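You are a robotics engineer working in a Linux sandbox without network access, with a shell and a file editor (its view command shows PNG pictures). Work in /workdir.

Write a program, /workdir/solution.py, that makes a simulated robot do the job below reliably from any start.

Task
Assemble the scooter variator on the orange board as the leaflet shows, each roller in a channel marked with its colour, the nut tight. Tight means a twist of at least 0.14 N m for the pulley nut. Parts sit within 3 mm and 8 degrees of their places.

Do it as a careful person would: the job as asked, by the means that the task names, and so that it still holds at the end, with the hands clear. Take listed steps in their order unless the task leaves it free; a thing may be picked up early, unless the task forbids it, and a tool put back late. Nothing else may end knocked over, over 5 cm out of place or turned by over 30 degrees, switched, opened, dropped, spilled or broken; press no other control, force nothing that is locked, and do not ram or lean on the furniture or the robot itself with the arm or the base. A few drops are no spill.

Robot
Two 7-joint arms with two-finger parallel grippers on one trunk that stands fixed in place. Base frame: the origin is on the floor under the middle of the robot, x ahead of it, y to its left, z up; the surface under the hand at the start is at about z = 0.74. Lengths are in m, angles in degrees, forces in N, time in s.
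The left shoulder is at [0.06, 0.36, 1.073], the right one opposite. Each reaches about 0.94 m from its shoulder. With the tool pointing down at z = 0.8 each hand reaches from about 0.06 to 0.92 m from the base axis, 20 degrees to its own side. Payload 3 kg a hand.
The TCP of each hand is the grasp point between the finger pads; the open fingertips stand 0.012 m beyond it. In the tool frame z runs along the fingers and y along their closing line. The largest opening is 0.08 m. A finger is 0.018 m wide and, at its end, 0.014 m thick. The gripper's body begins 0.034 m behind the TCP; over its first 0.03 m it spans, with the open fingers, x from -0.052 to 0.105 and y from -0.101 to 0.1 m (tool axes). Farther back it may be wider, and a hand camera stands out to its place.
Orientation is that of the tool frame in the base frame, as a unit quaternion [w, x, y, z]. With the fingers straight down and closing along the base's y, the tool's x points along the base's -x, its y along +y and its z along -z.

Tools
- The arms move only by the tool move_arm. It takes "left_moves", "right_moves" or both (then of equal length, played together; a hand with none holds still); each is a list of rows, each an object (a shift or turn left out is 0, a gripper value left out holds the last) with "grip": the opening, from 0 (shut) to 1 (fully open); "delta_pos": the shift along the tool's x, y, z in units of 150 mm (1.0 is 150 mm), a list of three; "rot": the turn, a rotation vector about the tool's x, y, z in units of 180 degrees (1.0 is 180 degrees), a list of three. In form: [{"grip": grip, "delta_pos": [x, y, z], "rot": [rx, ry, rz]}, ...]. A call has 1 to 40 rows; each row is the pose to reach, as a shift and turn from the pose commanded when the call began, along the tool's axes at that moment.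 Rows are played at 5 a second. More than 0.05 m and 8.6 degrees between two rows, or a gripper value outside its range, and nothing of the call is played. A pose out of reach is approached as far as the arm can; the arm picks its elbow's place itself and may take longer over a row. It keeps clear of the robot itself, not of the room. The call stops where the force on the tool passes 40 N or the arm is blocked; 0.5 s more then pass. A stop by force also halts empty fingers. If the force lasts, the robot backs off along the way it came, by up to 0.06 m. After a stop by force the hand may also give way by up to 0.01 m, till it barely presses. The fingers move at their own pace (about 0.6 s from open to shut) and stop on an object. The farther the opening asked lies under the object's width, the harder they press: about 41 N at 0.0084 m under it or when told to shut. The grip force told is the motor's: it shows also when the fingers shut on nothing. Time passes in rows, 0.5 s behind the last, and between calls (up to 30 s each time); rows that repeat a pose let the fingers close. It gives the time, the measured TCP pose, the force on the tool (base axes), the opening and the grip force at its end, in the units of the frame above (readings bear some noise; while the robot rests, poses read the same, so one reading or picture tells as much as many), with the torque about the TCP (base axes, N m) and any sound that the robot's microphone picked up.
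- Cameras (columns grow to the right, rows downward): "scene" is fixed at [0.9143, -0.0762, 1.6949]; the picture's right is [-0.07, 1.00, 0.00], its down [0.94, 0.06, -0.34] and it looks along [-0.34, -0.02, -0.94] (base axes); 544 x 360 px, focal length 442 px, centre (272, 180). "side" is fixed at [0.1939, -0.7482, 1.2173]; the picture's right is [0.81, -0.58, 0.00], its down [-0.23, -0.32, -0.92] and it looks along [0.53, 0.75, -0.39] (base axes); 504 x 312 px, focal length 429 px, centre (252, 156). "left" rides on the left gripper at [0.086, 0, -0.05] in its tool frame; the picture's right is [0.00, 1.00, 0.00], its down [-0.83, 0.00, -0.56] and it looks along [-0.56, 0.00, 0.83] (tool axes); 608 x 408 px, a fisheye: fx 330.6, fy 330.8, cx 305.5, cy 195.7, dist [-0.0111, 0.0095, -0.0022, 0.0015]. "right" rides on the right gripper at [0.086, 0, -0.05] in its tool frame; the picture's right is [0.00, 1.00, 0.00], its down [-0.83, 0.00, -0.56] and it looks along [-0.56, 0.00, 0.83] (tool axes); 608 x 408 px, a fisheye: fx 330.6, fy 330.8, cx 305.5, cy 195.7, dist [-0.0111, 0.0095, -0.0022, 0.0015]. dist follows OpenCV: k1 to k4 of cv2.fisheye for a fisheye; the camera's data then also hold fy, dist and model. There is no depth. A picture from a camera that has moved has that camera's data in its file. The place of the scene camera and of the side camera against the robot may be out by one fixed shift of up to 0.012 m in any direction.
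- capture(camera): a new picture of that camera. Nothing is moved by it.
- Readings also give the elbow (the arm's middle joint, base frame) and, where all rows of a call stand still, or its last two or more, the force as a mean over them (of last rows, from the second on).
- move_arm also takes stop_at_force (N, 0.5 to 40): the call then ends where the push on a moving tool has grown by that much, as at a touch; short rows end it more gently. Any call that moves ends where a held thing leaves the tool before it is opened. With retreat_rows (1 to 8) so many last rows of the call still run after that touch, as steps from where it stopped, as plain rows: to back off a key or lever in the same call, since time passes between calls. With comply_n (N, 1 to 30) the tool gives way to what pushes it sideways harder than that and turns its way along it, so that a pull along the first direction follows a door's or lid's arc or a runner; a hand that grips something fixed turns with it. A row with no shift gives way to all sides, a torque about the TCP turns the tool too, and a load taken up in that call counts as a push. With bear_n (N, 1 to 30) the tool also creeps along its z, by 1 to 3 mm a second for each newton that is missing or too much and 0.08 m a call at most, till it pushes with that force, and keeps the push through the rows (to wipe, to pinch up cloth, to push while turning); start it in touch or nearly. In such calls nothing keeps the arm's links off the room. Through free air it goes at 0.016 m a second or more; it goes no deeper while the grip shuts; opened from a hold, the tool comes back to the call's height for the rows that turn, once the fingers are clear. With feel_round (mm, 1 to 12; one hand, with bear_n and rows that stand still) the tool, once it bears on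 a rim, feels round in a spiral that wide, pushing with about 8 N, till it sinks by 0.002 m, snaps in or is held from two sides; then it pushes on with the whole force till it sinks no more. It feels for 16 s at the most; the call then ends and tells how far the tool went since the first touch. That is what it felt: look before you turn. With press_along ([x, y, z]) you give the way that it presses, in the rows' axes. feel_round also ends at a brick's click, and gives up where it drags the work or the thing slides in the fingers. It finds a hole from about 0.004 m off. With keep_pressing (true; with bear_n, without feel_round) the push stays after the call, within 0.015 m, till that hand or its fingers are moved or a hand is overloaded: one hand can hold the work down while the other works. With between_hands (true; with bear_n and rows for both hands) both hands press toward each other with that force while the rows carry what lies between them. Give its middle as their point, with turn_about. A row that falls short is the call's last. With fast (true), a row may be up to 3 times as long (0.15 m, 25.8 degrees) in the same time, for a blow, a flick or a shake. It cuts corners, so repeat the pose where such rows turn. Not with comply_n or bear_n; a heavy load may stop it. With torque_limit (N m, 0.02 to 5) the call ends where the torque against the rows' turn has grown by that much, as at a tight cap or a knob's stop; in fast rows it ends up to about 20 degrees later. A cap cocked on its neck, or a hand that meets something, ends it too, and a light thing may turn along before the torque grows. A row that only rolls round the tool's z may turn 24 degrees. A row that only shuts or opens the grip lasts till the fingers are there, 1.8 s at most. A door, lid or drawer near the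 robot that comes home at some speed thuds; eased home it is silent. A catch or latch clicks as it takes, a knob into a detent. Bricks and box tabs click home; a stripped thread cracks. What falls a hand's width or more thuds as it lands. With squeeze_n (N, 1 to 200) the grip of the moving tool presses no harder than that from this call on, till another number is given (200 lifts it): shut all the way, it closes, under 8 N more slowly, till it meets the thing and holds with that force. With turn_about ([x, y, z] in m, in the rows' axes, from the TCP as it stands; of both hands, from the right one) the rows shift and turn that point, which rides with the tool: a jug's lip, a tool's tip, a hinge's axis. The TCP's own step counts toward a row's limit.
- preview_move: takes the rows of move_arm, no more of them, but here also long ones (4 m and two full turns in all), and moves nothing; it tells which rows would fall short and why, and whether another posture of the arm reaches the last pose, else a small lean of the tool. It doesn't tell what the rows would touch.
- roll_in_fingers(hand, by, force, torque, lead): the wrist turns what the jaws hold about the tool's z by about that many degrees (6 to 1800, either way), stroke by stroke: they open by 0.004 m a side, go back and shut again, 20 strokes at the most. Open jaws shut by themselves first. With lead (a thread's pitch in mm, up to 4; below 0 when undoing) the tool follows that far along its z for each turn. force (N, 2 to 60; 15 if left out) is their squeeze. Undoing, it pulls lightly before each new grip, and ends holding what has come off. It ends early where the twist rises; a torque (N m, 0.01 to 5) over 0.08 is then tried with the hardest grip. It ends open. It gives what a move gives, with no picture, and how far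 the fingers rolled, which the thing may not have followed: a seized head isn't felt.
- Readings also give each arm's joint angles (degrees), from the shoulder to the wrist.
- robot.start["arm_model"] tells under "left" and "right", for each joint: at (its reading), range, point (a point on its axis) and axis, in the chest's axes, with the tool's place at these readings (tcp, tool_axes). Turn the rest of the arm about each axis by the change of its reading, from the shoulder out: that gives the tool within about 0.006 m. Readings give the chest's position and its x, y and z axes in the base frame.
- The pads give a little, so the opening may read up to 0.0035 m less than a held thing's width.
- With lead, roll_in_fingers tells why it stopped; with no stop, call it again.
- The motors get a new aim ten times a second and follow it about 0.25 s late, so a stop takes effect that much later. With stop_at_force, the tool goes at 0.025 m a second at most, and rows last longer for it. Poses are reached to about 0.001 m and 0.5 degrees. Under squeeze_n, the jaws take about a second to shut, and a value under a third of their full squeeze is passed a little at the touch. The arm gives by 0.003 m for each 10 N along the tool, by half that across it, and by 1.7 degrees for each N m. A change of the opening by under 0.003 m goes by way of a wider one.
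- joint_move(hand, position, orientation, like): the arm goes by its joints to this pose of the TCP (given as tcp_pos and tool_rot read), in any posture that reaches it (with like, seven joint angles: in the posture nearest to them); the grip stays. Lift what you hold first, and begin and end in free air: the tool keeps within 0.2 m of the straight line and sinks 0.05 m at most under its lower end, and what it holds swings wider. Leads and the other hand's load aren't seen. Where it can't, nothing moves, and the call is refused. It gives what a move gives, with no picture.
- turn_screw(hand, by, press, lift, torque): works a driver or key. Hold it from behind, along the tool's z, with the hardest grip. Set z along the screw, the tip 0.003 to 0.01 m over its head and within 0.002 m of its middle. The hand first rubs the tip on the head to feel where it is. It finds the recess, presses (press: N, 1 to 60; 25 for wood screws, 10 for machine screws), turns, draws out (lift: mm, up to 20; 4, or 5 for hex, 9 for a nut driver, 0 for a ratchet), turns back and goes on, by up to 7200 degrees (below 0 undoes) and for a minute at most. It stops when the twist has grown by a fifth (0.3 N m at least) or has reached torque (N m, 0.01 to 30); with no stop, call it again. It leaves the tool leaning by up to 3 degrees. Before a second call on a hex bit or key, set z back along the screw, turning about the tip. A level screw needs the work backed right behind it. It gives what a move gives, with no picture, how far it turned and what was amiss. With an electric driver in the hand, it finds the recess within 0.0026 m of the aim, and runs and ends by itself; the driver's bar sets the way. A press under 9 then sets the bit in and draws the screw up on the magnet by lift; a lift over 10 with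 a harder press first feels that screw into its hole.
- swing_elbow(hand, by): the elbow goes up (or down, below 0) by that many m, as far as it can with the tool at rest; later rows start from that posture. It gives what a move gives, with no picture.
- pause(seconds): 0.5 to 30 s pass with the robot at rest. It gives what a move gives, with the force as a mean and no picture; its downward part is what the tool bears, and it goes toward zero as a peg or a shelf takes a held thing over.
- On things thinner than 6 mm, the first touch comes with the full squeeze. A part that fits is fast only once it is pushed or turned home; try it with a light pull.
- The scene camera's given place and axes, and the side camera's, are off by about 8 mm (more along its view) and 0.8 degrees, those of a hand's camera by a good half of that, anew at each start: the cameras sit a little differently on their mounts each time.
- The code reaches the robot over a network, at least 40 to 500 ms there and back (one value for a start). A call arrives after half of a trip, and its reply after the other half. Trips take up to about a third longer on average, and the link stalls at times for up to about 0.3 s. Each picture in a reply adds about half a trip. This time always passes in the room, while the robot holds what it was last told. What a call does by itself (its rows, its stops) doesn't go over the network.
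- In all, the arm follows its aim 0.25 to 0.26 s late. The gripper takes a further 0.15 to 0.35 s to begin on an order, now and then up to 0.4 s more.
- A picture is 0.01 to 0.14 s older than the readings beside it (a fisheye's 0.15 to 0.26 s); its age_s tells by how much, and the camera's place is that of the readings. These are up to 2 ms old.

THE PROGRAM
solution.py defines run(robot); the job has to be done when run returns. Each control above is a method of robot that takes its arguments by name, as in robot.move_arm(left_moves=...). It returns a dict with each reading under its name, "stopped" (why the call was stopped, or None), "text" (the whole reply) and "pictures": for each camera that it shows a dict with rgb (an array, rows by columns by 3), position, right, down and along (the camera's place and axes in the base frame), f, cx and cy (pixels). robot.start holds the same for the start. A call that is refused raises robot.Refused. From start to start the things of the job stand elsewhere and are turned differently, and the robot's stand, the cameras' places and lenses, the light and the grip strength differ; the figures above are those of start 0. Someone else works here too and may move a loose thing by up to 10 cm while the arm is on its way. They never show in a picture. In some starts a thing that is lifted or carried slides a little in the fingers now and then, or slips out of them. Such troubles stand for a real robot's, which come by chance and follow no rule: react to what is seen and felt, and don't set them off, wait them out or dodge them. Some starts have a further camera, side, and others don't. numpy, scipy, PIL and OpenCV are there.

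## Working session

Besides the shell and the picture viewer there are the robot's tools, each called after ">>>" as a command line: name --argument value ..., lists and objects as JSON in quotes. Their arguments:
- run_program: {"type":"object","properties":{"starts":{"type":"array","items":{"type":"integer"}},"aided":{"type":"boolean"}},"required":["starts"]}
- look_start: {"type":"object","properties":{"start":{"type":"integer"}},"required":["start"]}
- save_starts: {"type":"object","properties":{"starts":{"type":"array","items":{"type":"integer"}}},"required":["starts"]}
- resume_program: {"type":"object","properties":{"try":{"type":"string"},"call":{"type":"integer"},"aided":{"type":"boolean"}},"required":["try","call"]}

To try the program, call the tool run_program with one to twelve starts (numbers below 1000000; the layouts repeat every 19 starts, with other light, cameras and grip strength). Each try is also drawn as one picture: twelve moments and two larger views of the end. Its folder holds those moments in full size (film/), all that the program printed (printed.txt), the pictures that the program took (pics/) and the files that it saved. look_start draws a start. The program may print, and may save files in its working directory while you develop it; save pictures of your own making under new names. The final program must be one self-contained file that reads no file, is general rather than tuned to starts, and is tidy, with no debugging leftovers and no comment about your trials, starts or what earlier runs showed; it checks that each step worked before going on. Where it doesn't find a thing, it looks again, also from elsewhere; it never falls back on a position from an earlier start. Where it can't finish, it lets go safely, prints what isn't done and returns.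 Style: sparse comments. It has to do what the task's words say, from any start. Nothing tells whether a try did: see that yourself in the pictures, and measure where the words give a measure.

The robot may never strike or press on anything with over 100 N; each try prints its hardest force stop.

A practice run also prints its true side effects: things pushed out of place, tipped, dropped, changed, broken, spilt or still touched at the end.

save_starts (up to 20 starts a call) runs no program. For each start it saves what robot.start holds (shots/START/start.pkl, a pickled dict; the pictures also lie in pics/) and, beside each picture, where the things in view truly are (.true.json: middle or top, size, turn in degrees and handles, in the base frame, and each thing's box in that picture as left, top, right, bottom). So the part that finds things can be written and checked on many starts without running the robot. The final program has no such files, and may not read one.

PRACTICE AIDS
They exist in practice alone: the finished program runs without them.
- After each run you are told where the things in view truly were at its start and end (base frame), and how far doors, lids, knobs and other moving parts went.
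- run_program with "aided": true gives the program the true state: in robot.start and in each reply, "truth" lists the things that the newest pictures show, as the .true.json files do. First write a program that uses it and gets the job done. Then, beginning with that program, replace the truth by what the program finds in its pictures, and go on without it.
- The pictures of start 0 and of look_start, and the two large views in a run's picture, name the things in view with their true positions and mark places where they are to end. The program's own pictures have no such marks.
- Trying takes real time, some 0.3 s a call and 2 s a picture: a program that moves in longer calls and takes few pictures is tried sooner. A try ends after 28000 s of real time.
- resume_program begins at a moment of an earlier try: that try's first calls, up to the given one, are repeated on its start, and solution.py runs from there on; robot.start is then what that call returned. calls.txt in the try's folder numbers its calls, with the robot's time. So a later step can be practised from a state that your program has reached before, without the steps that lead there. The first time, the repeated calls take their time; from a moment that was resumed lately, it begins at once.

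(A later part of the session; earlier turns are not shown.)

```bash
cd /workdir; cat dev/src/9_job.py dev/src/7_plans.py
```

```text
# ---------------------------------------------------------------- the job

PITCH = 1.5 * MM
# The twist asked of each roll (N m); the later ones allow for a weak grip.
TORQUES = (0.21,) * 6 + (0.175,) * 4
GIVES = 0, 8, 16, 24, 30, 38


def squared(held, plan):
    """A part's pose in the tool's frame, once the closing fingers have centred it and turned it square."""
    R = swing(held[:3, :3] @ plan.closing, Y) @ held[:3, :3]
    return frame(R, (held[0, 3], inverse(plan.grip)[1, 3], held[2, 3]))


class Job(Bench):
    # ---- taking a part

    def plan(self, parts, seats, arms):
        """The best plan that takes one of the parts to a seat, or failing that, to a free spot."""
        terrains = [(part, self.terrain(without=part)) for part in parts]
        plans = [seating_plan(arm, part, terrain, self.pulley, seats) for part, terrain in terrains for arm in arms if seats]
        if not any(plans):
            plans = [staging_plan(arm, part, terrain) for part, terrain in terrains for arm in arms]
        return min(filter(None, plans), key=lambda plan: plan.cost + distance(plan.arm.pose, plan.part.pose), default=None)

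    def corner(self, part, arms, gives=GIVES, pinching=False):
        """A plan for a part that no plain grip reaches; if need be, the hand brushes the clutter."""
        arms = sorted(arms, key=lambda arm: np.linalg.norm(part.place - arm.shoulder))
        holds = [hold for hold in part.kind.holds if not hold.seats] or part.kind.holds
        families = [pinches] if pinching else [partial(slanted_grips, hold) for hold in holds]
        hemmed_in = Terrain(self.clutter, []).under(part.place, 150) > TABLE
        plans = (corner_plan(arm, part, self.terrain(without=part, give=give), families)
                 for give in gives if hemmed_in or not give for arm in arms[:1 + pinching])
        return next(filter(None, plans), None)

    def choose(self, seats):
        """A plan for the next part of this step, or for a neighbour that is in its way."""
        parts = [part for part in self.loose if part.kind is seats[0].kind]
        parts = [part for part in parts if np.linalg.norm(part.place - self.hub) < 0.07] or parts
        plan = self.plan(parts, seats, self.arms)
        for part in parts:
            plan = plan or self.corner(part, self.arms, GIVES[:1])
        for part, other in sorted(product(parts, self.loose), key=lambda pair: distance(pair[0].pose, pair[1].pose)):
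            if other not in parts and distance(part.pose, other.pose) < 0.07 + other.shape.radius and part.place[2] < TALLEST_PART:
                plan = plan or self.plan([other], [], self.arms)
        for part in parts:
            plan = plan or self.corner(part, self.arms, GIVES[1:]) or self.corner(part, self.arms, GIVES[::2], pinching=True)
        if not plan:
            self.doubt(parts[0], "lies where there is no room to grip it")
        return plan

    def doubt(self, part, reason):
        self.loose.remove(part)
        self.phantoms.append(part)
        raise Trouble(f"the {part.kind.name} {reason}", part.place)

    def refit(self, part, views):
        others = self.bodies(without=part)
        fit = refine(part.shape, part.pose, views, others)
        for tilted in (False, True):
            if fit.quality < CERTAIN:
                fit = max(fit, identify(part.kind, part.place, views, others, tilted), key=lambda f: f.evidence)
        latest = refine(part.shape, fit.pose, views[-1:], others, widths=(1.5,), spread=LOOSE / 100)
        if fit.quality < LIKELY or latest.count > 20 and latest.quality < 0.33:
            self.doubt(part, "isn't where it was")
        part.pose = part.kind.tidy(part.kind.like(fit.pose, part.pose))

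    def hover(self, plan, seats):
        """Looks at the part from the side and from over the grip, and plans anew till the two agree."""
        arm, part, views = plan.arm, plan.part, []
        for _ in range(3):
            expected, before = part.pose @ plan.grip, part.pose
            over = shifted(expected, 0.045 * Z)
            eye = (over @ arm.mount)[:3, 3]
            blind = Terrain(self.clutter, []).shades(part.place, eye)
            if not views:
                views.append(self.glance(arm, part.place, [] if blind else [eye], near=over))
            if blind:
                views += self.glances(part.place, 1, views, near=over)
            else:
                self.travel(arm, over, plan.opening)
                views.append(arm.look())
            self.refit(part, views)
            if plan.room is not None and distance(part.pose, before) < 2.5 * MM and twist_between(part.pose, before) < 7:
                plan.grip = inverse(part.pose) @ shifted(expected, (part.pose - before)[:3, 3])
                return plan
            plan = (self.plan([part], seats if part.kind is seats[0].kind else [], [arm]) or self.corner(part, [arm])
                    or self.corner(part, [arm], GIVES[::2], pinching=True))
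            if not plan:
                break
            if distance(part.pose @ plan.grip, expected) < 0.015 and twist_between(part.pose @ plan.grip, expected) < 18:
                return plan
        raise Trouble(f"there is no room to grip the {part.kind.name}")

    def straddle(self, plan):
        """Brings the open fingers down round the part."""
        arm, part = plan.arm, plan.part
        tool = part.pose @ plan.grip
        top = apply(part.pose, part.shape.sparse_cloud)[:, 2].max()
        above = shifted(tool, (top + 3 * MM - apply(tool, finger_cloud(round(plan.opening / MM)))[:, 2].min()) * Z)
        if distance(arm.aim, shifted(tool, 0.045 * Z)) > 0.016 or twist_between(arm.aim, tool) > 19:
            self.travel(arm, shifted(tool, 0.045 * Z), plan.opening)
        arm.mind_elbow(tool, self.terrain())
        arm.go([shifted(tool, 0.045 * Z), above], gap=plan.opening, **({} if plan.room is None else {"stop_at_force": 10}))
        arm.align(above, within=(1, np.clip((plan.opening - plan.width) / MM / 8, 0.4, 1), 1.5))
        stopped = arm.slide((tool - arm.pose)[2, 3] * Z, step=3 * MM, stop_at_force=5)
        if stopped and distance(arm.pose, tool) > 2.5 * MM:
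            arm.failures.append(tool)
            raise Trouble(f"the fingers met something beside the {part.kind.name}", part.place)
        if not stopped:
            arm.align(tool, within=(0.9, 1, 0.6))

    def take(self, plan):
        arm, part = plan.arm, plan.part
        arm.grip(0)
        if abs(arm.gap - plan.width) > 7 * MM:
            arm.grip(plan.opening)
            arm.failures.append(arm.aim)
            self.doubt(part, "wasn't between the fingers")
        arm.load = Part(part.kind, squared(inverse(arm.pose) @ part.pose, plan))
        arm.regrip = plan.room is not None
        self.loose.remove(part)
        arm.go([shifted(arm.aim, 0.02 * Z)], step=0.01)

    # ---- putting it in place

    def check_load(self, arm, view):
        """Corrects the held part's pose by the view, and tells whether it has slid in the fingers."""
        load, others = arm.load, self.bodies()
        held = view.tool @ load.pose
        options = dict(axes=view.tool[:3, :3], spread=np.array([0.2 * MM, 0.03 * MM, MM, 0.002, 0.02, 0.002]))
        fit = refine(load.shape, held, [view], others, **options)
        if fit.quality < CERTAIN:
            slides = [view.tool @ frame(turn(Y, tilt), (x * MM, 0, z * MM) + load.pose[:3, 3]) @ frame(load.pose[:3, :3])
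                      for x, z, tilt in product((-4, 0, 4), (-3, 0, 3, 6), (-20, -10, 0, 10, 20))]
            other = best_fit(load.shape, slides, [view], others, **dict(options, spread=options["spread"] * (5, 1, 2, 1, 4, 1)))
            if other.quality > max(fit.quality + 0.15, CERTAIN) and other.count > 0.7 * fit.count:
                fit = other
        if fit.quality < LIKELY:
            return False
        load.pose = inverse(view.tool) @ fit.pose
        return distance(fit.pose, held) > 1.5 * MM or twist_between(fit.pose, held) > 4

    def deliver(self, arm, seats):
        load, seat = arm.load, None
        centred = load.kind is not PULLEY_NUT or abs(load.place[0]) < 1.8 * MM
        if load.kind is seats[0].kind and centred and not arm.regrip:
            _, goal, seat = delivery(arm, load.kind, inverse(load.pose), arm.gap, self.pulley, seats, self.terrain())
        if seat:
            self.put(arm, seat, goal)
        else:
            self.stage(arm)

    def put(self, arm, seat, goal):
        kind = seat.kind

        def tool_at(height, outward=0.0, aside=0.0):
            """The tool's pose with the part so far over its seat, outward of it, and to the side, round the shaft."""
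            pose = shifted(goal, height * Z + outward * unit(goal[:3, 3] * (1, 1, 0)))
            return self.pulley @ frame(turn(Z, np.degrees(aside / 0.045))) @ pose @ inverse(arm.load.pose)

        def height():
            return (arm.pose - tool_at(0))[:3, 3] @ self.pulley[:3, 2]

        terrain = self.terrain()
        entry = next(h for h in np.arange(release_height(tool_at(0), arm.gap, terrain) + 3 * MM, 0.3, MM / 2)
                     if terrain.room(apply(tool_at(h) @ arm.load.pose, kind.shape.sparse_cloud), 3) > 2 * MM)
        inward = -1.5 * MM * (kind is SLIDE_GUIDE)
        for aside in np.array([0, 0, 0.7, -0.7, 1.4, -1.4]) * MM:
            self.travel(arm, tool_at(entry + 12 * MM))
            view = arm.look()
            slid = self.check_load(arm, view)
            if not self.refit_pulley(view):
                before = self.pulley
                self.find_pulley_again()
                if distance(before, self.pulley) > 4 * MM:
                    return
                self.travel(arm, tool_at(entry + 12 * MM))
            if slid:
                return
            arm.align(tool_at(entry, inward, aside), within=kind.within)
            if kind is PULLEY_NUT:
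                return self.start_nut(arm, seat)
            up = self.pulley[:3, 2]
            release = release_height(tool_at(0), arm.gap, self.terrain())
            release += 4 * MM if kind is DRIVE_SLEEVE else -MM if release < MM else 0
            stages = [(3.5 * MM, inward), (3.5 * MM, 0.3 * MM)] if inward else []
            path = [tool_at(*stage, aside) for stage in stages + [(release, 0.3 * MM * bool(inward))]]
            bias = (arm.aim - tool_at(entry, inward, aside))[:3, 3]
            arm.follow([shifted(pose, bias - up * (bias @ up)) for pose in path], step=2.5 * MM, stop_at_force=6)
            for size in (1, 1.4, 1.8, 2.2) * (kind in (DRIVE_SLEEVE, RAMP_PLATE, THICK_WASHER)):
                if height() > kind.drop:
                    self.coax(arm, size)
            if height() < kind.drop + np.clip(release + 1.2 * MM - kind.drop, 0, 2 * MM):
                if height() < release - 0.5 * MM:
                    arm.slide((release - height()) * up)
                break
            arm.go([tool_at(entry + 12 * MM)], step=0.01)
        else:
            arm.regrip = True
            raise Trouble(f"the {kind.name} jams over its seat")
        self.let_go(arm, up)
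        self.confirm(arm, seat)

    def confirm(self, arm, seat):
        place, views = (self.pulley @ seat.pose)[:3, 3], [arm.look()]
        self.refit_pulley(views[0])
        seat.filled = self.is_seated(seat, views)
        if not seat.filled:
            views += self.glances(place, 1, views, reach=0.14, tilts=(15, 30))
            seat.filled = self.is_seated(seat, views)
        if not seat.filled:
            raise Trouble(f"the {seat.kind.name} isn't seen in its seat", place)

    def coax(self, arm, size):
        """Bears lightly on a part that has caught on an edge, and works it about on the shaft."""
        held = inverse(self.pulley) @ arm.aim
        poses = [self.pulley @ frame(turn(Z, 1.2 * size * np.sin(a)), 0.6 * size * MM * np.sin([2 * a, 3 * a, 0])) @ held
                 for a in np.linspace(0, 2 * np.pi, 19)]
        arm.follow(poses, bear_n=4, press_along=(-held[2, :3]).tolist())

    def start_nut(self, arm, seat):
        arm.slide(-0.014 * self.pulley[:3, 2], step=2 * MM, stop_at_force=4)
        for size in (0.8, 1.2, 1.6, 0):
            height = (inverse(self.pulley) @ arm.pose @ arm.load.pose)[2, 3]
            if height < SHAFT_TOP + 2.5 * MM:
                arm.load = None
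                return self.screw_down(arm, seat, height)
            if size:
                self.coax(arm, size)
        raise Trouble("the nut doesn't sit on the shaft's tip")

    def screw_down(self, arm, seat, height):
        """Rolls the nut down from that height till it is tight, and keeps the fingers on it as it goes."""
        up, home = self.pulley[:3, 2], seat.pose[2, 3]
        for torque in TORQUES:
            rolled, self.nut_tight = arm.roll(720, np.clip((height - home) / 2, 0.2 * MM, PITCH) / MM, torque)
            height = max(home, height - PITCH * rolled / 360)
            if self.nut_tight:
                break
            R = swing(arm.aim[:3, 2], -up) @ arm.aim[:3, :3]
            arm.align(frame(R, apply(self.pulley, (height - 3.8 * MM + FINGERTIP) * Z)), within=0.7)
        self.let_go(arm, up)
        self.confirm(arm, seat)

    def let_go(self, arm, up=Z):
        arm.load, arm.regrip = None, False
        arm.grip(arm.gap + SLACK + 1.5 * MM)
        arm.go([shifted(arm.aim, 0.015 * up)], step=0.008)
        arm.go([shifted(arm.aim, 0.035 * up)], gap=0.06)

    def stage(self, arm):
        """Puts the held part down on a free spot."""
        load, terrain = arm.load, self.terrain()
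        place = free_spot(terrain, arm.aim[:3, 3])
        _, goal = set_down(arm, load.kind, inverse(load.pose), arm.gap, place, terrain)
        tool = arm.twisted(place + 0.05 * Z, 0) if goal is None else goal @ inverse(load.pose)
        tool = shifted(tool, -terrain.clearance(tool, arm.gap, 1, load) * Z * (goal is None))
        self.travel(arm, shifted(tool, 0.04 * Z))
        arm.follow([tool], step=5 * MM, stop_at_force=4)
        if arm.pose[2, 3] > tool[2, 3] + 4 * MM:
            low, high = cells(place - 0.03), cells(place + 0.03)
            self.clutter[low[0]:high[0], low[1]:high[1]] = place[2] + (arm.pose - tool)[2, 3]
            raise Trouble(f"something lies where the {load.kind.name} was to be put down")
        self.loose.append(Part(load.kind, arm.pose @ load.pose))
        self.let_go(arm)

    # ---- the whole of it

    def back_off(self):
        for arm in self.arms:
            if arm.pose[2, 3] < TABLE + 0.15:
                arm.follow([shifted(arm.aim, 0.03 * Z)], step=0.01)

    def fetch(self, seats):
        plan = self.hover(self.choose(seats), seats)
        self.straddle(plan)
        local = inverse(self.pulley) @ plan.part.pose
        if plan.part.kind is PULLEY_NUT and np.hypot(*local[:2, 3]) < 2.5 * MM:
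            self.loose.remove(plan.part)
            self.screw_down(plan.arm, seats[0], local[2, 3])
        else:
            self.take(plan)

    def advance(self, seats, trouble):
        """Does the next thing toward filling these seats."""
< truncated lines 289-301 >
...spect(seats), self.hub)

    def persist(self, done, step=()):
        trouble = None
        for _ in range(14 + 8 * len(step)):
            if done():
                return
            try:
                self.advance([seat for seat in step if not seat.filled], trouble)
                trouble = None
            except Trouble as error:
                print(f"{error}; trying again")
                trouble = error
        if not done():
            raise Stuck(trouble or "a step keeps going wrong")

    def assemble(self):
        self.persist(lambda: self.steps)
        for step in self.steps:
            self.persist(lambda: all(seat.filled for seat in step), step)

    def finish(self):
        """Empties the hands and takes them clear."""
        for arm in self.arms:
            with suppress(Trouble):
                if arm.load:
                    self.stage(arm)
            with suppress(Trouble):
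                if arm.load:
                    arm.slide(-0.3 * Z, stop_at_force=4)
                    self.let_go(arm)
            with suppress(Trouble):
                self.park(arm)


def run(robot):
    job = Job(robot)
    try:
        job.assemble()
        print("the variator is assembled and the nut is tight")
    except Exception as reason:
        undone = Counter(seat.kind.name for seat in job.seats if not seat.filled)
        print(f"not finished ({reason}); not fitted: {dict(undone) or 'any part'}")
    job.finish()


# ---------------------------------------------------------------- planning

SLACK = 6 * MM
APPROACHES = ((14 * MM, 4, 0.0), (9 * MM, 2, 0.8), (4.5 * MM, 1, 2.5))


class Plan:
    """A grip on a part: the tool's pose in the part's frame, the width held, and the opening on the way there.
    A grip in a tight corner also has the line of the part along which the fingers end up, and the hand's room."""

    def __init__(self, cost, arm, part, grip, width, opening, closing=None, room=None):
        self.cost, self.arm, self.part, self.grip = cost, arm, part, grip
        self.width, self.opening, self.room = width, opening, room
        self.closing = grip[:3, 1] if closing is None else closing


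def pickups(arm, part, terrain, allowed):
    """The allowed grips that the arm can reach without touching anything, with their costs, the plainest first."""
    grips, widths, costs, _ = part.kind.grips
    tools = part.pose @ grips
    costs = costs + arm.strain(tools) + 4 * np.abs(tools[:, 2, 1])
    if distance(arm.aim, part.pose) < 0.09:
        costs += np.minimum(np.linalg.norm(tools[:, :3, :3] - arm.aim[:3, :3], axis=(1, 2)) * 3, 1.5)
    costs[(lean(tools) > 58) | (np.abs(tools[:, 2, 1]) > 0.6) | ~allowed] = np.inf
    costs[arm.headroom(tools, terrain) < 0] = np.inf
    for k in np.argsort(costs)[:np.isfinite(costs).sum()]:
        if terrain.clearance(tools[k], widths[k] + APPROACHES[-1][0], 1) > 0.6 * MM:
            extra, penalty = next((extra, penalty) for extra, margin, penalty in APPROACHES
                                  if terrain.clearance(tools[k], widths[k] + extra, margin) > 0.6 * MM)
            yield costs[k], penalty, grips[k], widths[k], widths[k] + extra


def release_height(tool, width, terrain):
    """How far over the tool's pose the fingers have room to open."""
    return max(0, 0.5 * MM - min(terrain.clearance(tool, gap, 1) for gap in (width, width + SLACK)))


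def delivery(arm, kind, grip, width, pulley, seats, terrain, spare=0.0):
    """The best way to a seat with that grip: its cost, the part's pose in the seat, and the seat."""
    best = np.inf, None, None
    for seat in seats:
        goals = seat.pose @ kind.symmetries
        tools = pulley @ goals @ grip
        costs = arm.strain(tools) + np.abs(arm.twist(tools)) / 300
        costs[lean(goals @ grip) > kind.steepest] = np.inf
        for k in np.argsort(costs):
            if costs[k] >= best[0]:
                break
            lift = release_height(tools[k], width, terrain)
            if lift < kind.drop - spare and costs[k] + lift / 0.006 < best[0]:
                best = costs[k] + lift / 0.006, goals[k], seat
    return best


def cheapest_plan(arm, part, terrain, allowed, onward):
    """The plan that costs least, with what onward(grip, width) adds for the way after the pickup."""
    best, known = None, {}
    for cost, penalty, grip, width, opening in pickups(arm, part, terrain, allowed):
        if best and cost >= best.cost - min(known.values()) + 1:
            break
        key = np.append(grip[2], np.hypot(*grip[:2, 3])) if part.kind.round else grip
        key = tuple(np.round(key, 4).ravel())
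        if key not in known:
            known[key] = onward(grip, width)
        if cost + penalty + known[key] < (best.cost if best else np.inf):
            best = Plan(cost + penalty + known[key], arm, part, grip, width, opening)
    return best


def seating_plan(arm, part, terrain, pulley, seats):
    def onward(grip, width):
        return delivery(arm, part.kind, grip, width, pulley, seats, terrain, spare=1.1 * MM)[0]

    return cheapest_plan(arm, part, terrain, part.kind.grips[3], onward)


def free_spot(terrain, near):
    """A level place with room for the hand all round, in easy reach of both arms."""
    spots = grid(span(0.42, 0.66, 0.02), span(-0.3, 0.3, 0.02), [0])
    spots[:, 2] = terrain.under(spots, 1)
    level = terrain.under(spots, 30) - np.min([terrain.under(spots + by, 1) for by in level_shifts(0.03, 0.03)], 0) < MM
    crowded = sum(terrain.under(spots, reach) > spots[:, 2] + height for reach, height in ((60, 0.002), (100, 0.03), (135, 0.03)))
    remote = np.hypot(spots[:, 0], np.abs(spots[:, 1]) + 0.36) > 0.75
    return spots[np.argmin(np.linalg.norm(spots - near, axis=1) + crowded + 4 * remote + 10 * ~level)]


def set_down(arm, kind, grip, width, spot, terrain):
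    """The best way to put a part down with that grip, facing a new way: its cost, and the part's pose at the release."""
    tools = np.array([frame(arm.twisted(spot, twist)[:3, :3] @ turn(Y, tilt), spot)
                      for twist in range(-90, 91, 45) for tilt in range(-30, 56, 5)])
    goals = tools @ inverse(grip)
    below = -goals[:, 2, :3]
    askew, unwanted = (np.degrees(np.arccos(np.clip((below @ faces.T).max(1), -1, 1))) for faces in (kind.faces, kind.wanted))
    costs = arm.strain(tools) / 2 + askew / 10 + 8 * (unwanted > askew + 1)
    costs += np.maximum(90 - np.abs(arm.twist(tools) - arm.twist(arm.aim)), 0) / 300
    costs[(askew > kind.topples) | (arm.headroom(tools, terrain) < 0)] = np.inf
    for k in np.argsort(costs)[:np.isfinite(costs).sum()]:
        goal = frame(goals[k, :3, :3], spot)
        goal = shifted(goal, (spot[2] + 0.5 * MM - apply(goal, kind.shape.sparse_cloud)[:, 2].min()) * Z)
        lift = release_height(goal @ grip, width, terrain)
        if lift < 2 * MM:
            return costs[k], shifted(goal, lift * Z)
    return np.inf, None


def staging_plan(arm, part, terrain):
    """For a part that no grip would take to its seat: a way to a free spot, the right way up if it can be."""
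    def onward(grip, width):
        return set_down(arm, kind, grip, width, spot, terrain)[0]

    kind, spot = part.kind, free_spot(terrain, part.place)
    below = kind.grips[0][:, :3, :3] @ np.transpose([turn(Y, -tilt) @ Z for tilt in range(-25, 46, 5)])
    righting = (kind.wanted @ below).max((1, 2)) > np.cos(np.radians(kind.topples))
    return cheapest_plan(arm, part, terrain, righting, onward) or cheapest_plan(arm, part, terrain, ~righting, onward)


def slanted_grips(hold, part, R, genes):
    """Grips of that hold with the tool's axes R; genes give their side and depth. Returns their costs, how far they
    are from being possible, the TCP's places, the widths held, the openings, and the lines that the fingers end up on."""
    side, depth = (np.interp(g, (-1, 1), (min(mm), max(mm))) for g, mm in zip(genes.T, (hold.sideways, hold.depths)))
    places = apply(part.pose, hold.points[0]) - R[..., 0] * side[:, None] * MM - R[..., 2] * (FINGERTIP - depth[:, None] * MM)
    closing = R[..., 1] @ part.pose[:3, :3]
    lines = hold.lines[(closing @ hold.lines.T).argmax(1)]
    slant = angle(closing, lines)
    openings = 2 * np.abs((part.shape.sparse_cloud[::2] - hold.points[0]) @ closing.T).max(0) + 7 * MM
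    costs = (slant / 20) ** 2 - depth / 4 + np.abs(side) / 6
    return costs, np.maximum(slant - hold.slant, 0) / 500, places, np.full(len(R), hold.width), openings, lines


def pinch(cloud, side, depth):
    """Pads that reach so deep over a cloud in the tool's axes: how likely it is to slide or turn out of them,
    the TCP's place, the width held and the opening."""
    x, y, z = cloud
    tip = z.min() + depth
    inset = np.minimum(9 * MM - np.abs(x - side), tip - z)
    near, held, firm = (inset > by * MM for by in (-2, 0, 2.5))
    if not firm.any():
        return 3, side, 0, tip - FINGERTIP, OPEN, OPEN
    low, high = y[held].min(), y[held].max()
    slope = max(high - y[firm].max(), y[firm].min() - low) / (2.5 * MM)
    apart = cloud[:, held & (y > high - MM / 2)].mean(1) - cloud[:, held & (y < low + MM / 2)].mean(1)
    middle = (y[near].min() + y[near].max()) / 2
    risk = np.hypot(slope, 1.5 * np.hypot(apart[0], apart[2]) / (apart[1] + MM))
    return risk, side, middle, tip - FINGERTIP, high - low, np.ptp(y[near]) + 4 * MM


def pinches(part, R, genes):
    """Like slanted_grips, with the ends of the pads on whatever of the part stands out."""
    cloud = (part.shape.cloud[::1 + len(part.shape.cloud) // 3000] @ part.pose[:3, :3].T).T
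    sides, depths = np.clip(genes[:, 0], -1, 1) * 0.012, np.interp(genes[:, 1], (-1, 1), (4 * MM, 14 * MM))
    risks, *offset, widths, openings = np.transpose([pinch(axes.T @ cloud, *at) for axes, *at in zip(R, sides, depths)])
    places = part.place + np.einsum("nij,jn->ni", R, offset)
    return 8 * risks - depths / MM / 2, np.maximum(risks - 0.8, 0) / 200, places, widths, openings, R[..., 1] @ part.pose[:3, :3]


def weigh_grips(arm, part, family, genes, terrain, space):
    """Genes give the lean, the yaw, the side and the depth of grips. Returns their costs, how far they are
    from being possible, the hand's room, the tool's poses, and the rest of what the family tells."""
    R = (Rotation.from_rotvec(genes[:, :3] * (1, 1, 0)) * Rotation.from_rotvec(genes[:, :3] * Z)).as_matrix() @ DOWN
    costs, flaws, places, widths, openings, lines = family(part, R, genes[:, 3:])
    tools = np.tile(np.eye(4), (len(R), 1, 1))
    tools[:, :3, :3], tools[:, :3, 3] = R, places
    roll = np.abs(R[:, 2, 1])
    flaws += np.maximum(roll - 0.38, 0) / 5 + 0.03 * np.isinf(arm.strain(tools)) + np.maximum(-arm.headroom(tools, terrain), 0) / 4
    hopeful = np.argsort(flaws)[:2500]
    for gaps in (openings, widths):
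        tips = (PADS + np.sign(PADS * Y) * gaps[hopeful, None, None] / 2) @ R[hopeful].transpose(0, 2, 1) + places[hopeful, None]
        flaws[hopeful] += np.maximum((terrain.under(tips, 1) - tips[..., 2]).max(1) + MM, 0)
    rooms = np.full(len(R), -0.1)
    rooms[hopeful] = space.room(apply(tool, NEAR_HAND) for tool in tools[hopeful])
    costs += 5 * flaws / MM - np.interp(rooms / MM, (-100, 4, 9), (-200, 8, 13)) + (roll / 0.25) ** 2
    return costs, flaws, rooms, tools, widths, openings, lines


def corner_plan(arm, part, terrain, families):
    """For a part in a tight corner: breeds grips of any yaw and lean toward the one that leaves the hand most room."""
    space, dice, plans = Space(terrain, part.place), np.random.default_rng(len(arm.failures)), []
    for family in families:
        genes = dice.uniform(-1, 1, (15000, 5)) * (0.75, 0.75, np.pi, 1, 1)
        costs, brood = weigh_grips(arm, part, family, genes, terrain, space)[0], 1
        for generation, kept in enumerate((120, 100, 70, 50, 30, 20, 12, 8, 5, 3)):
            best = costs.reshape(-1, brood).argmin(1) + np.arange(0, len(costs), brood)
            brood = 600 // kept
            changes = dice.normal(0, 0.78 ** generation, (kept, brood, 5)) * (0.1, 0.1, 0.15, 0.7, 0.7)
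            changes[:, 0] = 0
            genes = (genes[best[np.argsort(costs[best])[:kept]], None] + changes).reshape(-1, 5)
            costs, *facts = weigh_grips(arm, part, family, genes, terrain, space)
        flaw, room, tool, width, opening, closing = (fact[costs.argmin()] for fact in facts)
        if flaw < 0.3 * MM and room > 2.5 * MM:
            plans.append(Plan(costs.min(), arm, part, inverse(part.pose) @ tool, width, opening, closing, room))
    return min(plans, key=lambda plan: plan.cost, default=None)


def route(arm, target, gap, terrain):
    """A way to the target that rises no higher than it must; a load stays low for as long as it can."""
    poses = arm.sweep(arm.aim, target)
    if arm.load:
        low = min(arm.aim[2, 3], target[2, 3])
        poses[1:-1] = [shifted(pose, (low - pose[2, 3]) * Z) for pose in poses[1:-1]]
    heights = np.array([pose[2, 3] + max(0, 0.012 - terrain.clearance(pose, gap, 12, arm.load), -arm.headroom(pose, terrain))
                        for pose in poses])
    heights[1:] = np.maximum(heights[1:], heights[:-1])
    heights[:-1] = np.maximum(heights[1:], heights[:-1])
    heights = np.minimum(np.maximum.accumulate(heights), np.maximum.accumulate(heights[::-1])[::-1])
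    return [shifted(pose, (z - pose[2, 3]) * Z) for pose, z in zip(poses, heights)] + [target]


def viewpoint(arm, place, terrain, earlier=(), reach=0.17, near=None, twists=range(-135, 136, 15), tilts=(-25, -12, 0, 15, 30)):
    """A tool pose from which the camera sees the place, from another side than the earlier eyes did."""
    sight = arm.mount[:3, :3] @ turn(X, -18 if arm.load and arm.load.kind is RAMP_PLATE else 0) @ Z
    inward = unit((arm.shoulder - place) * (1, 1, 0))
    tools = np.array([shifted(T, inward * back - T[:3, :3] @ (arm.mount[:3, 3] + sight * reach * farther))
                      for twist, tilt in product(twists, tilts) for T in [arm.twisted(place, twist) @ frame(turn(Y, tilt))]
                      for farther, back in product((1, 1.3, 1.7), (0, 0.04, 0.08))])
    cameras = tools @ arm.mount
    eyes = cameras[:, :3, 3]
    seen = np.einsum("nij,ni->nj", cameras[:, :3, :3], place - eyes)
    costs = arm.strain(tools) + np.linalg.norm(seen, axis=1) / reach * 3 + angle(place - eyes, tools[:, :3, :3] @ sight) / 15
    costs += np.abs(arm.twist(tools) - arm.twist(arm.aim if near is None else near)) / 90
    costs[np.abs(np.degrees(np.arctan2(seen[:, 1], seen[:, 2])) - 7) > 19] = np.inf
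    costs[arm.headroom(tools, terrain) < 0] = np.inf
    for eye in earlier:
        costs += np.maximum(40 - angle(eyes - place, eye - place), 0) / 6
    for k in np.argsort(costs)[:np.isfinite(costs).sum()]:
        if terrain.clearance(tools[k], OPEN, 12, arm.load) > 0.012 and not terrain.shades(place, eyes[k]):
            return tools[k]
    raise Trouble("there is no clear view of the place")
```

```bash
cd /workdir; cat dev/src/8_bench.py dev/src/5_parts.py
```

```text
# ---------------------------------------------------------------- the bench

# The camera's x, y and z and the hand's tilt, for the left arm; two values of y serve for stereo.
SURVEY = ((0.42, [0.10], 1.05, 20), (0.42, [0.36], 1.05, 20), (0.66, [0.42, 0.34], 1.10, 10),
          (0.58, [0.14, 0.06], 1.09, -10), (0.62, [0.10], 1.05, 20))
OUTSKIRTS = (0.42, [0.62], 1.05, 20), (0.55, [0.68, 0.60], 1.10, 10)
SURVEY_SHIFTS = 0, 0.03, -0.03, 0.06, 0.015, -0.015, 0.045
# The wrist's twist and the hand's tilt.
CALIBRATION = ((-120, 20), (-45, -22), (45, 25), (120, -10), (100, 20), (15, -22), (-60, 22), (-105, -12),
               (-15, 28), (60, -20), (120, 8), (0, 0), (-120, 0), (-45, -22), (45, 25))
TALLEST_PART = TABLE + 0.058
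# Parts that show a level circle: its radius and its height over the table.
DISCS = ((RAMP_PLATE, 58.5, 19), (RAMP_PLATE, 58.5, 3), (DRIVE_SLEEVE, 10, 56), (DRIVE_SLEEVE, 10, 44),
         (PULLEY_NUT, 7.5, 22.7), (PULLEY_NUT, 7.5, 10.7))


class Lead:
    """A place that may hold a part."""

    def __init__(self, place, promise):
        self.place, self.promise, self.looks = place, promise, 0


class Bench:
    """What stands where, and the ways to find out."""

    def __init__(self, robot):
        self.arms = [Arm(robot, side) for side in ("left", "right")]
        self.ground = self.clutter = np.full(FLOOR_PLAN.shape, TABLE, np.float32)
        self.pulley = self.board = None
        self.loose, self.steps, self.phantoms = [], [], []
        self.surveys = 0
        self.nut_tight = False

    @property
    def seats(self):
        return [seat for step in self.steps for seat in step]

    def missing(self):
        known = self.loose + [arm.load for arm in self.arms if arm.load]
        return Counter(seat.kind for seat in self.seats if not seat.filled) - Counter(part.kind for part in known)

    def bodies(self, without=None):
        fixed = [Body(shape, pose) for shape, pose in ((PULLEY, self.pulley), (BOARD, self.board)) if pose is not None]
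        seated = [Part(seat.kind, self.pulley @ seat.pose) for seat in self.seats if seat.filled]
        return fixed + seated + [part for part in self.loose if part is not without]

    def landscape(self, give):
        """The heights of all but the parts, with the clutter (cloth, mostly) taken as so many mm smaller than it looks."""
        return np.maximum(self.ground, cv2.erode(self.clutter, np.ones((2 * give + 1,) * 2)))

    def terrain(self, without=None, floor=0.0, give=0):
        return Terrain(self.landscape(give), self.bodies(without), floor)

    def support(self):
        """What a loose part may lie on."""
        return Terrain(self.landscape(22), [Body(STAND, self.pulley), Body(BOARD, self.board)] + self.loose)

    def is_new(self, part):
        return all(distance(part.pose, body.pose) > (0.012 if body.shape is part.shape else 0.005) for body in self.bodies())

    def add(self, part):
        """Notes a loose part, and takes its blurred image out of the background."""
        if self.is_new(part):
            self.loose.append(part)
            points = apply(part.pose, part.shape.sparse_cloud)
            low, high = cells(points.min(0) - 0.02), cells(points.max(0) + 0.02)
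            patch = self.clutter[low[0]:high[0], low[1]:high[1]]
            patch[patch < points[:, 2].max() + 0.008] = TABLE

    def distrust(self, part):
        """How much better a fit must be where earlier ones came to nothing."""
        return 0.08 * min(2, sum(covers([phantom], part.place) for phantom in self.phantoms))

    # ---- moving about

    def park(self, arm):
        arm.follow(route(arm, arm.rest, arm.gap, self.terrain(floor=TALLEST_PART)))
        if arm.cramped:
            arm.straighten()

    def travel(self, arm, target, gap=None):
        for other in self.arms:
            if other is not arm and distance(other.pose, other.rest) > 0.03:
                self.park(other)
        if arm.cramped and not arm.load and distance(arm.pose, target) > 0.1:
            self.park(arm)
        floor = TALLEST_PART if not arm.load and np.linalg.norm((target - arm.aim)[:2, 3]) > 0.08 else 0.0
        terrain, widest = self.terrain(floor=floor), max(arm.gap, gap or 0)
        arm.mind_elbow(target, terrain)
        way = route(arm, target, widest, terrain)
        options = dict(gap=gap, step=0.016 if arm.load else 0.045)
        if terrain.room(apply(target, HAND_CLOUD), 10) < 0:
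            arm.go(way[:-1], **options)
            way, options = way[-1:], dict(options, stop_at_force=10)
        arm.go(way, **options)

    def arm_for(self, place):
        """The arm that holds something, or else the nearer one, with a preference for the one at work."""
        return min(self.arms, key=lambda arm: np.linalg.norm(place - arm.shoulder) - 9 * bool(arm.load)
                   - 0.1 * (distance(arm.pose, arm.rest) > 0.03))

    def glance(self, arm, place, earlier=(), **options):
        target = viewpoint(arm, place, self.terrain(floor=TALLEST_PART), earlier, **options)
        self.travel(arm, target, None if arm.load else 0)
        return arm.look()

    def glances(self, place, count, known=(), **options):
        """So many new views of the place from different sides, as far as they can be had."""
        views, arm = [], self.arm_for(place)
        for _ in range(count):
            try:
                views.append(self.glance(arm, place, [view.eye for view in [*known, *views]], **options))
            except Trouble as trouble:
                if trouble.place is not None:
                    raise
        return views

    # ---- the pulley

    @property
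    def hub(self):
        return apply(self.pulley, 0.085 * Z)

    def set_pulley(self, pose):
        """Of the three poses that differ only in the stand, takes the one nearest to the last."""
        if self.pulley is not None:
            pose = min((pose @ frame(turn(Z, yaw)) for yaw in THIRDS), key=lambda p: twist_between(p, self.pulley))
        self.pulley = pose

    def occluders(self, view):
        held = [Body(arm.load.shape, view.tool @ arm.load.pose) for arm in self.arms if arm.load]
        return [body for body in self.bodies() if body.shape is not PULLEY] + held

    def refit_pulley(self, view):
        """Corrects the pulley's pose by this view, and tells whether it showed the pulley where it was."""
        fit = refine(PULLEY, self.pulley, [view], self.occluders(view), widths=(5, 4, 2.5, 1.5, 1.5),
                     spread=np.array([2 * MM] * 3 + [0.01, 0.01, 0.02]))
        if fit.quality < 0.5 or fit.count < 80:
            return False
        self.pulley = fit.pose
        return True

    def find_pulley_again(self):
        riders = [Rider(seat.kind.shape, seat.pose) for seat in self.seats if seat.filled]
        shape = Shape(PULLEY.solids + riders, [PULLEY.edges], PULLEY.barrels)
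        views = []
        for reach in (0.2, 0.28, 0.2, 0.28):
            views.append(self.glance(self.arm_for(self.hub), self.hub, [view.eye for view in views], reach=reach))
            if self.refit_pulley(views[-1]):
                return
            fit = find_pulley(views[-1:], nearby(self.hub, 0.2), shape)
            if fit.quality > LIKELY:
                self.set_pulley(fit.pose)
        raise Trouble("the pulley can't be made out")

    def calibrate(self, arm):
        """Finds how the arm's camera is mounted, from views of the pulley; returns those views."""
        views, poses = [], []
        for twist, tilt in CALIBRATION:
            try:
                view = self.glance(arm, self.hub, reach=0.19, twists=[twist, twist * 0.8], tilts=[tilt, tilt * 0.6])
            except Trouble:
                continue
            fit = find_pulley([view], nearby(self.hub, 0.16))
            if fit.quality < 0.55:
                continue
            self.set_pulley(fit.pose)
            views, poses = views + [view], poses + [self.pulley]
            while len(views) >= 4:
                mount, pulley, error, doubt = calibrate(arm.mount, views, poses)
                if error < 1.3 and doubt < 0.8 * MM:
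                    arm.mount[:], arm.calibrated, self.pulley = mount, True, pulley
                    return views
                if error < 1.3:
                    break
                views, poses = views[1:], poses[1:]
        raise Trouble(f"the {arm.side} camera's views of the pulley don't agree")

    # ---- the loose parts

    def survey(self):
        """Looks over the table afresh, each time from a little elsewhere, and farther out for a part that can roll."""
        if self.surveys == len(SURVEY_SHIFTS):
            raise Stuck("not everything was found on the table")
        views, pairs, shift = [], [], SURVEY_SHIFTS[self.surveys]
        wide = any(kind.round for kind in self.missing())
        self.surveys += 1
        for arm, (x, ys, z, tilt) in product(self.arms, SURVEY[:2] + OUTSKIRTS * wide + SURVEY[2:]):
            R = attitude(0, tilt)
            for y in ys:
                self.travel(arm, frame(R, (x - abs(shift), y * arm.sign + shift, z) - R @ arm.mount[:3, 3]), 0)
                views.append(arm.look())
            if len(ys) == 2:
                pairs.append(views[-2:][::-arm.sign])
        if not self.steps:
            fit = find_pulley(views)
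            if fit.quality < 0.25:
                raise Trouble("the pulley wasn't found")
            self.pulley = fit.pose
            self.clutter = background(pairs, self.pulley)
            close = [view for arm in self.arms if not arm.calibrated for view in self.calibrate(arm)]
            if refine(PULLEY, self.pulley, views, widths=(1.5,)).quality < 0.3:
                raise Trouble("the pulley was moved during the survey")
            self.steps = make_seats(sort_channels(self.pulley, views + close))
            views += close
        else:
            self.find_pulley_again()
        self.board = find_board(views, [Body(PULLEY, self.pulley)]).pose
        leaflet = find_leaflet(views, self.board, [Body(PULLEY, self.pulley)])
        self.ground, self.clutter = fixtures(self.board, leaflet), background(pairs, self.pulley, leaflet)
        self.search(views, WORKSPACE * (1, 1.3 if wide else 1), 40 + 10 * self.surveys)

    def close_views(self, place, views, fresh):
        """Two close views of the place from different sides; new ones are taken if need be, and kept in views."""
        near = [view for view in clearest(views, place, 8, self.bodies()) if np.linalg.norm(view.eye - place) < 0.225]
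        known = near[:1] + [view for view in near[1:] if angle(view.eye - place, near[0].eye - place) > 25][:1]
        taken = self.glances(place, 2 if fresh else 2 - len(known), known)
        views += taken
        return (known + taken)[-2:] if len(known + taken) > 1 else clearest(views, place, 2, self.bodies())

    def still_there(self, part, views):
        others = self.bodies(without=part)
        views = [view for view in clearest(views, part.place, 2, others) if np.linalg.norm(view.eye - part.place) < 0.4]
        fit = refine(part.shape, part.pose, views, others, widths=(2.5, 1.5), spread=LOOSE / 10)
        return fit.count < 40 or fit.quality > 0.38

    def leads(self, views, area, count):
        """Places in the area that may hold a part, each with how well one fits there in these views."""
        others, support = self.bodies(), self.support()
        places = [(place, [kind], 0.38) for kind, radius, height in DISCS if kind in self.missing()
                  for place in find_discs(views, radius * MM, TABLE + height * MM, 4, area)]
        places += [(place, KINDS[1:], 0.48) for place in apply(self.board, HOLDERS)]
        spots = spot(views, self.terrain(), [Body(PULLEY, self.pulley)], self.board, area, count)
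        places += [(place, KINDS[1:], 0.34 + 0.14 * 0.94 ** rank) for rank, place in enumerate(spots)]
        leads, likely = [], list(self.loose)
        for place, kinds, promise in places:
            free = np.linalg.norm((place - self.hub)[:2]) > 0.065 and support.under(place, 1) < TALLEST_PART
            if free and inside(area, place) and not covers(likely, place):
                part, quality = recognise(place, clearest(views, place, 2, others), others, kinds, support)
                leads.append(Lead(part.place if quality > LIKELY else place, max(quality, promise)))
                likely += [part] * bool(quality > CERTAIN)
        return leads

    def search(self, views, area, count):
        """Looks closely at whatever stands out in the area, the likeliest first, till no part is missing."""
        self.loose = [part for part in self.loose if not inside(area, part.place) or self.still_there(part, views)]
        leads = self.leads(views, area, count) if self.missing() else []
        for _ in range(count):
            leads, missing = [lead for lead in leads if not covers(self.loose, lead.place)], self.missing()
            if not leads or not missing:
                break
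            lead = max(leads, key=lambda lead: (min(lead.promise, 0.55), -lead.place[1]))
            options = lead.place, self.close_views(lead.place, views, fresh=lead.looks > 0), self.bodies()
            part, quality = recognise(*options, KINDS if RAMP_PLATE in missing else KINDS[1:], self.support())
            if quality < CERTAIN and (lead.looks or len(missing) < 3):
                tilted = recognise(*options, list(missing), self.support(), tilted=True)
                part, quality = max((part, quality), tilted, key=lambda guess: guess[1])
            if part and quality > (0.5 if lead.looks and part.kind in missing else CERTAIN) + self.distrust(part):
                self.add(part)
            lead.promise, lead.looks = (max(quality, 0.3) + min(lead.promise, CERTAIN)) / 2 - 0.02, lead.looks + 1
            if lead.looks == 2:
                leads.remove(lead)

    def look_around(self, place, seats):
        """Finds out what has changed round the place, first where a lost part most likely lies."""
        kind, middle = seats[0].kind, np.array([*place[:2], BOARD_TOP])
        apart = np.linalg.norm((middle - self.hub)[:2])
        if apart < 0.2:
            self.find_pulley_again()
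        over_pulley = self.inspect(seats) if apart < 0.11 and kind in self.missing() else []
        if apart < 0.06:
            self.search_pulley(kind, over_pulley, place)
        if not over_pulley or kind in self.missing():
            views = self.glances(middle, 3, reach=0.27)
            if views:
                self.search(views, nearby(middle, 0.14), 10)
        if apart >= 0.06:
            self.search_pulley(kind, over_pulley, place)

    # ---- the seats

    def is_seated(self, seat, views):
        kind, pose, others = seat.kind, self.pulley @ seat.pose, self.bodies()
        starts = [pose @ frame(turn(Z, yaw)) for yaw in (range(0, 60, 10) if kind is PULLEY_NUT else [0])]
        fit = best_fit(kind.shape, starts, views, others, widths=(3, 2, 1.5), spread=np.array([MM] * 3 + [0.03] * 3))
        return (fit.quality > (0.56 if len(views) == 1 else 0.5) and fit.count > 18 * len(views)
                and distance(fit.pose, pose) < 2.2 * MM and has_colour(kind, fit.pose, views, others)
                and (kind is not PULLEY_NUT or self.nut_tight))

    def inspect(self, seats):
        """Sees whether a missing part is in one of the seats; returns the views of the pulley."""
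        views = self.glances(self.hub, 3, tilts=(15, 30))
        for seat in seats:
            if not seat.filled and seat.kind in self.missing() and views:
                seat.filled = self.is_seated(seat, views)
        return views

    def search_pulley(self, kind, views, near):
        """Looks for a missing part that has come to lie on the pulley."""
        if not views or kind not in self.missing():
            return
        heights = self.pulley[2, 3] + MM * np.array((76, 83, 90, 100) if self.steps[4][0].filled else (51, 58, 65, 72))
        places = [place for place in self.hub + level_shifts(0.05, 0.025) if np.linalg.norm(place - self.hub) < 0.06]
        others, best, needed = self.bodies(), (None, 0), LIKELY if kind.shape is ROLLER else CERTAIN
        for place in sorted(places, key=lambda place: np.linalg.norm(place - near)):
            for tilted in (False, True):
                part, quality = recognise(place, views, others, [kind], tilted=tilted, heights=heights)
                if (quality > best[1] and quality > needed + self.distrust(part) and self.is_new(part)
                        and not cuts_into(part, self.pulley, others)):
                    best = part, quality
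            if best[1] > needed + 0.15:
                break
        if best[0]:
            self.add(best[0])


# ---------------------------------------------------------------- parts

FINGERTIP = 12 * MM
ALL_ROUND = range(0, 360, 15)
FLIP = turn(X, 180)


class Hold:
    """A family of grips: the lines along which the fingers close, the points that they close on,
    and how far (mm) the fingertips may reach past those points, best first. In a tight corner
    the fingers may close at a slant to those lines, and so turn the part square."""

    def __init__(self, lines, width, depths, seats=True, points=((0, 0, 0),), sideways=(0,), slant=8):
        self.lines, self.width, self.depths, self.seats = np.array(lines), width * MM, depths, seats
        self.points, self.sideways, self.slant = np.array(points) * MM, sideways, slant

    def grips(self, shape):
        for closing in self.lines:
            toward = -Z if abs(closing[2]) < 0.5 else unit(np.cross(closing, Y))
            base = np.c_[np.cross(closing, toward), closing, toward]
            for tilt, point, (rank, depth), side in product(range(0, 360, 10), self.points, enumerate(self.depths), self.sideways):
                R = base @ turn(Y, tilt)
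                tool = frame(R, point - R @ (side * MM, 0, FINGERTIP - depth * MM))
                x, y, z = apply(inverse(tool), shape.sparse_cloud).T
                width = 2 * np.abs(y[(np.abs(x) < 10 * MM) & (z < FINGERTIP + MM)]).max()
                if width < self.width + 7 * MM and z.min() > -28 * MM:
                    yield tool, width, 0.3 * rank + abs(side) / 5, self.seats


def across(yaws):
    return [turn(Z, yaw) @ X for yaw in yaws]


class Kind:
    """A sort of part. It rests on one of its faces, given by their normals, and topples onto it from so many
    degrees; the wanted faces are those from which it can be taken to its seat."""

    def __init__(self, name, shape, yaws, holds, faces, wanted, drop, flips=True, steepest=35, topples=8,
                 within=(0.5, 0.5, 1.2), tints=("plain",)):
        self.name, self.shape, self.holds, self.drop, self.steepest = name, shape, holds, drop * MM, steepest
        self.faces, self.wanted, self.within = np.array(faces), np.array(wanted), within
        self.topples, self.tints = topples, tints
        self.round = yaws is ALL_ROUND
        turns = [turn(Z, yaw) for yaw in (range(0, 360, 5) if self.round else yaws)]
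        self.symmetries = np.array([frame(R @ F) for R in turns for F in ([EYE, FLIP] if flips else [EYE])])

    @cached_property
    def grips(self):
        """Tool poses in the part's frame, with the width held, a cost, and whether the grip serves to seat it."""
        return [np.array(column) for column in zip(*(grip for hold in self.holds for grip in hold.grips(self.shape)))]

    def like(self, pose, model):
        """The same pose, described as nearly like the model as the part's symmetry allows."""
        options = pose @ self.symmetries
        return options[np.einsum("nij,ij->n", options[:, :3, :3], model[:3, :3]).argmax()]

    def tidy(self, pose):
        """Describes a round part that lies on its side with its x level."""
        axis = pose[:3, 2]
        if not self.round or abs(axis[2]) > 0.9:
            return pose
        x = unit(np.cross(Z, axis))
        return frame(np.c_[x, np.cross(axis, x), axis], pose[:3, 3])


ENDS = [Z, -Z]
RIM = across(range(0, 360, 5))
ROLLER_HOLDS = [Hold(ENDS, 18, (-6,)), Hold(ENDS, 18, (3, -2, -6), seats=False, sideways=(0, -7, 7)),
                Hold(across(ALL_ROUND), 23, (5, 7, 3.5), seats=False, sideways=(0, -5, 5))]
YELLOW_ROLLER, BLUE_ROLLER = (Kind(f"{colour} roller", ROLLER, ALL_ROUND, ROLLER_HOLDS, ENDS + RIM, RIM,
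                                   drop=9.6, topples=22, within=(1, 0.3, 1.2), tints=(colour,))
                              for colour in ("yellow", "blue"))
DRIVE_SLEEVE = Kind("drive sleeve", SLEEVE, ALL_ROUND,
                    [Hold(across(ALL_ROUND), 24, (5, 8), points=[(0, 0, 16), (0, 0, -16)]),
                     Hold(across(ALL_ROUND), 24, (5, 8), seats=False), Hold(ENDS, 44, (5, 8, 3), seats=False)],
                    ENDS + RIM, ENDS + RIM, drop=48, steepest=65, tints=("plain", "orange"))
SLIDE_GUIDE = Kind("slide guide", GUIDE, [0],
                   [Hold([Y, -Y], 14.4, (4.5, 3, 1.5), sideways=(0, -4, 4, -7, 7)),
                    Hold([*EYE, *-EYE], 14.4, (4.5, 3, 1.5, -1), seats=False, sideways=(0, -3, 3, -6, 6), slant=42)],
                   ENDS + across(range(0, 360, 90)), ENDS, drop=3, steepest=25, topples=30, within=(0.8, 0.3, 1.2))
RAMP_PLATE = Kind("ramp plate", PLATE, THIRDS, [Hold(across(ALL_ROUND), 29.4, (3.5, 2, 0.5), points=[(0, 0, 8)])],
                  [-Z], [-Z], drop=5, flips=False, tints=("plain", "yellow", "orange"))
THICK_WASHER = Kind("washer", WASHER, ALL_ROUND, [Hold(across(ALL_ROUND), 28.8, (4, 2.5, 0.7))], ENDS, ENDS, drop=9)
PULLEY_NUT = Kind("nut", NUT, range(0, 360, 60),
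                  [Hold(across(SIXTHS), 19, (3.5, 2)), Hold(ENDS, 10.8, (4, 2), seats=False),
                   Hold(across(SIXTHS), 19, (3.5, 2), seats=False, sideways=(-4, 4), slant=20),
                   Hold(across(range(0, 360, 60)), 21.7, (6, 4, 2), seats=False)],
                  ENDS + across(SIXTHS), ENDS, drop=16, steepest=2.5, topples=30)
KINDS = RAMP_PLATE, YELLOW_ROLLER, BLUE_ROLLER, SLIDE_GUIDE, DRIVE_SLEEVE, THICK_WASHER, PULLEY_NUT


class Part(Body):
    def __init__(self, kind, pose):
        super().__init__(kind.shape, pose)
        self.kind = kind


class Seat:
    """Where a part belongs, in the pulley's frame."""

    def __init__(self, kind, pose):
        self.kind, self.pose, self.filled = kind, pose, False


def on_pulley(yaw, radius, height, R=EYE):
    return frame(turn(Z, yaw)) @ frame(R, (radius * MM, 0, height * MM))


def make_seats(channels):
    """The seats, grouped in the order of the leaflet's steps. The yellow channels are listed first."""
    lying = turn(X, 90)
    rollers = [[Seat(kind, on_pulley(yaw, 31.3, 61.5, lying)) for yaw in yaws]
               for kind, yaws in ((YELLOW_ROLLER, channels[:3]), (BLUE_ROLLER, channels[3:]))]
    return rollers + [[Seat(DRIVE_SLEEVE, on_pulley(0, 0, 51))],
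                      [Seat(SLIDE_GUIDE, on_pulley(yaw, 51.6, 79)) for yaw in THIRDS],
                      [Seat(RAMP_PLATE, on_pulley(0, 0, 73.3))],
                      [Seat(THICK_WASHER, on_pulley(0, 0, 87.8))],
                      [Seat(PULLEY_NUT, on_pulley(0, 0, 94.7))]]
```

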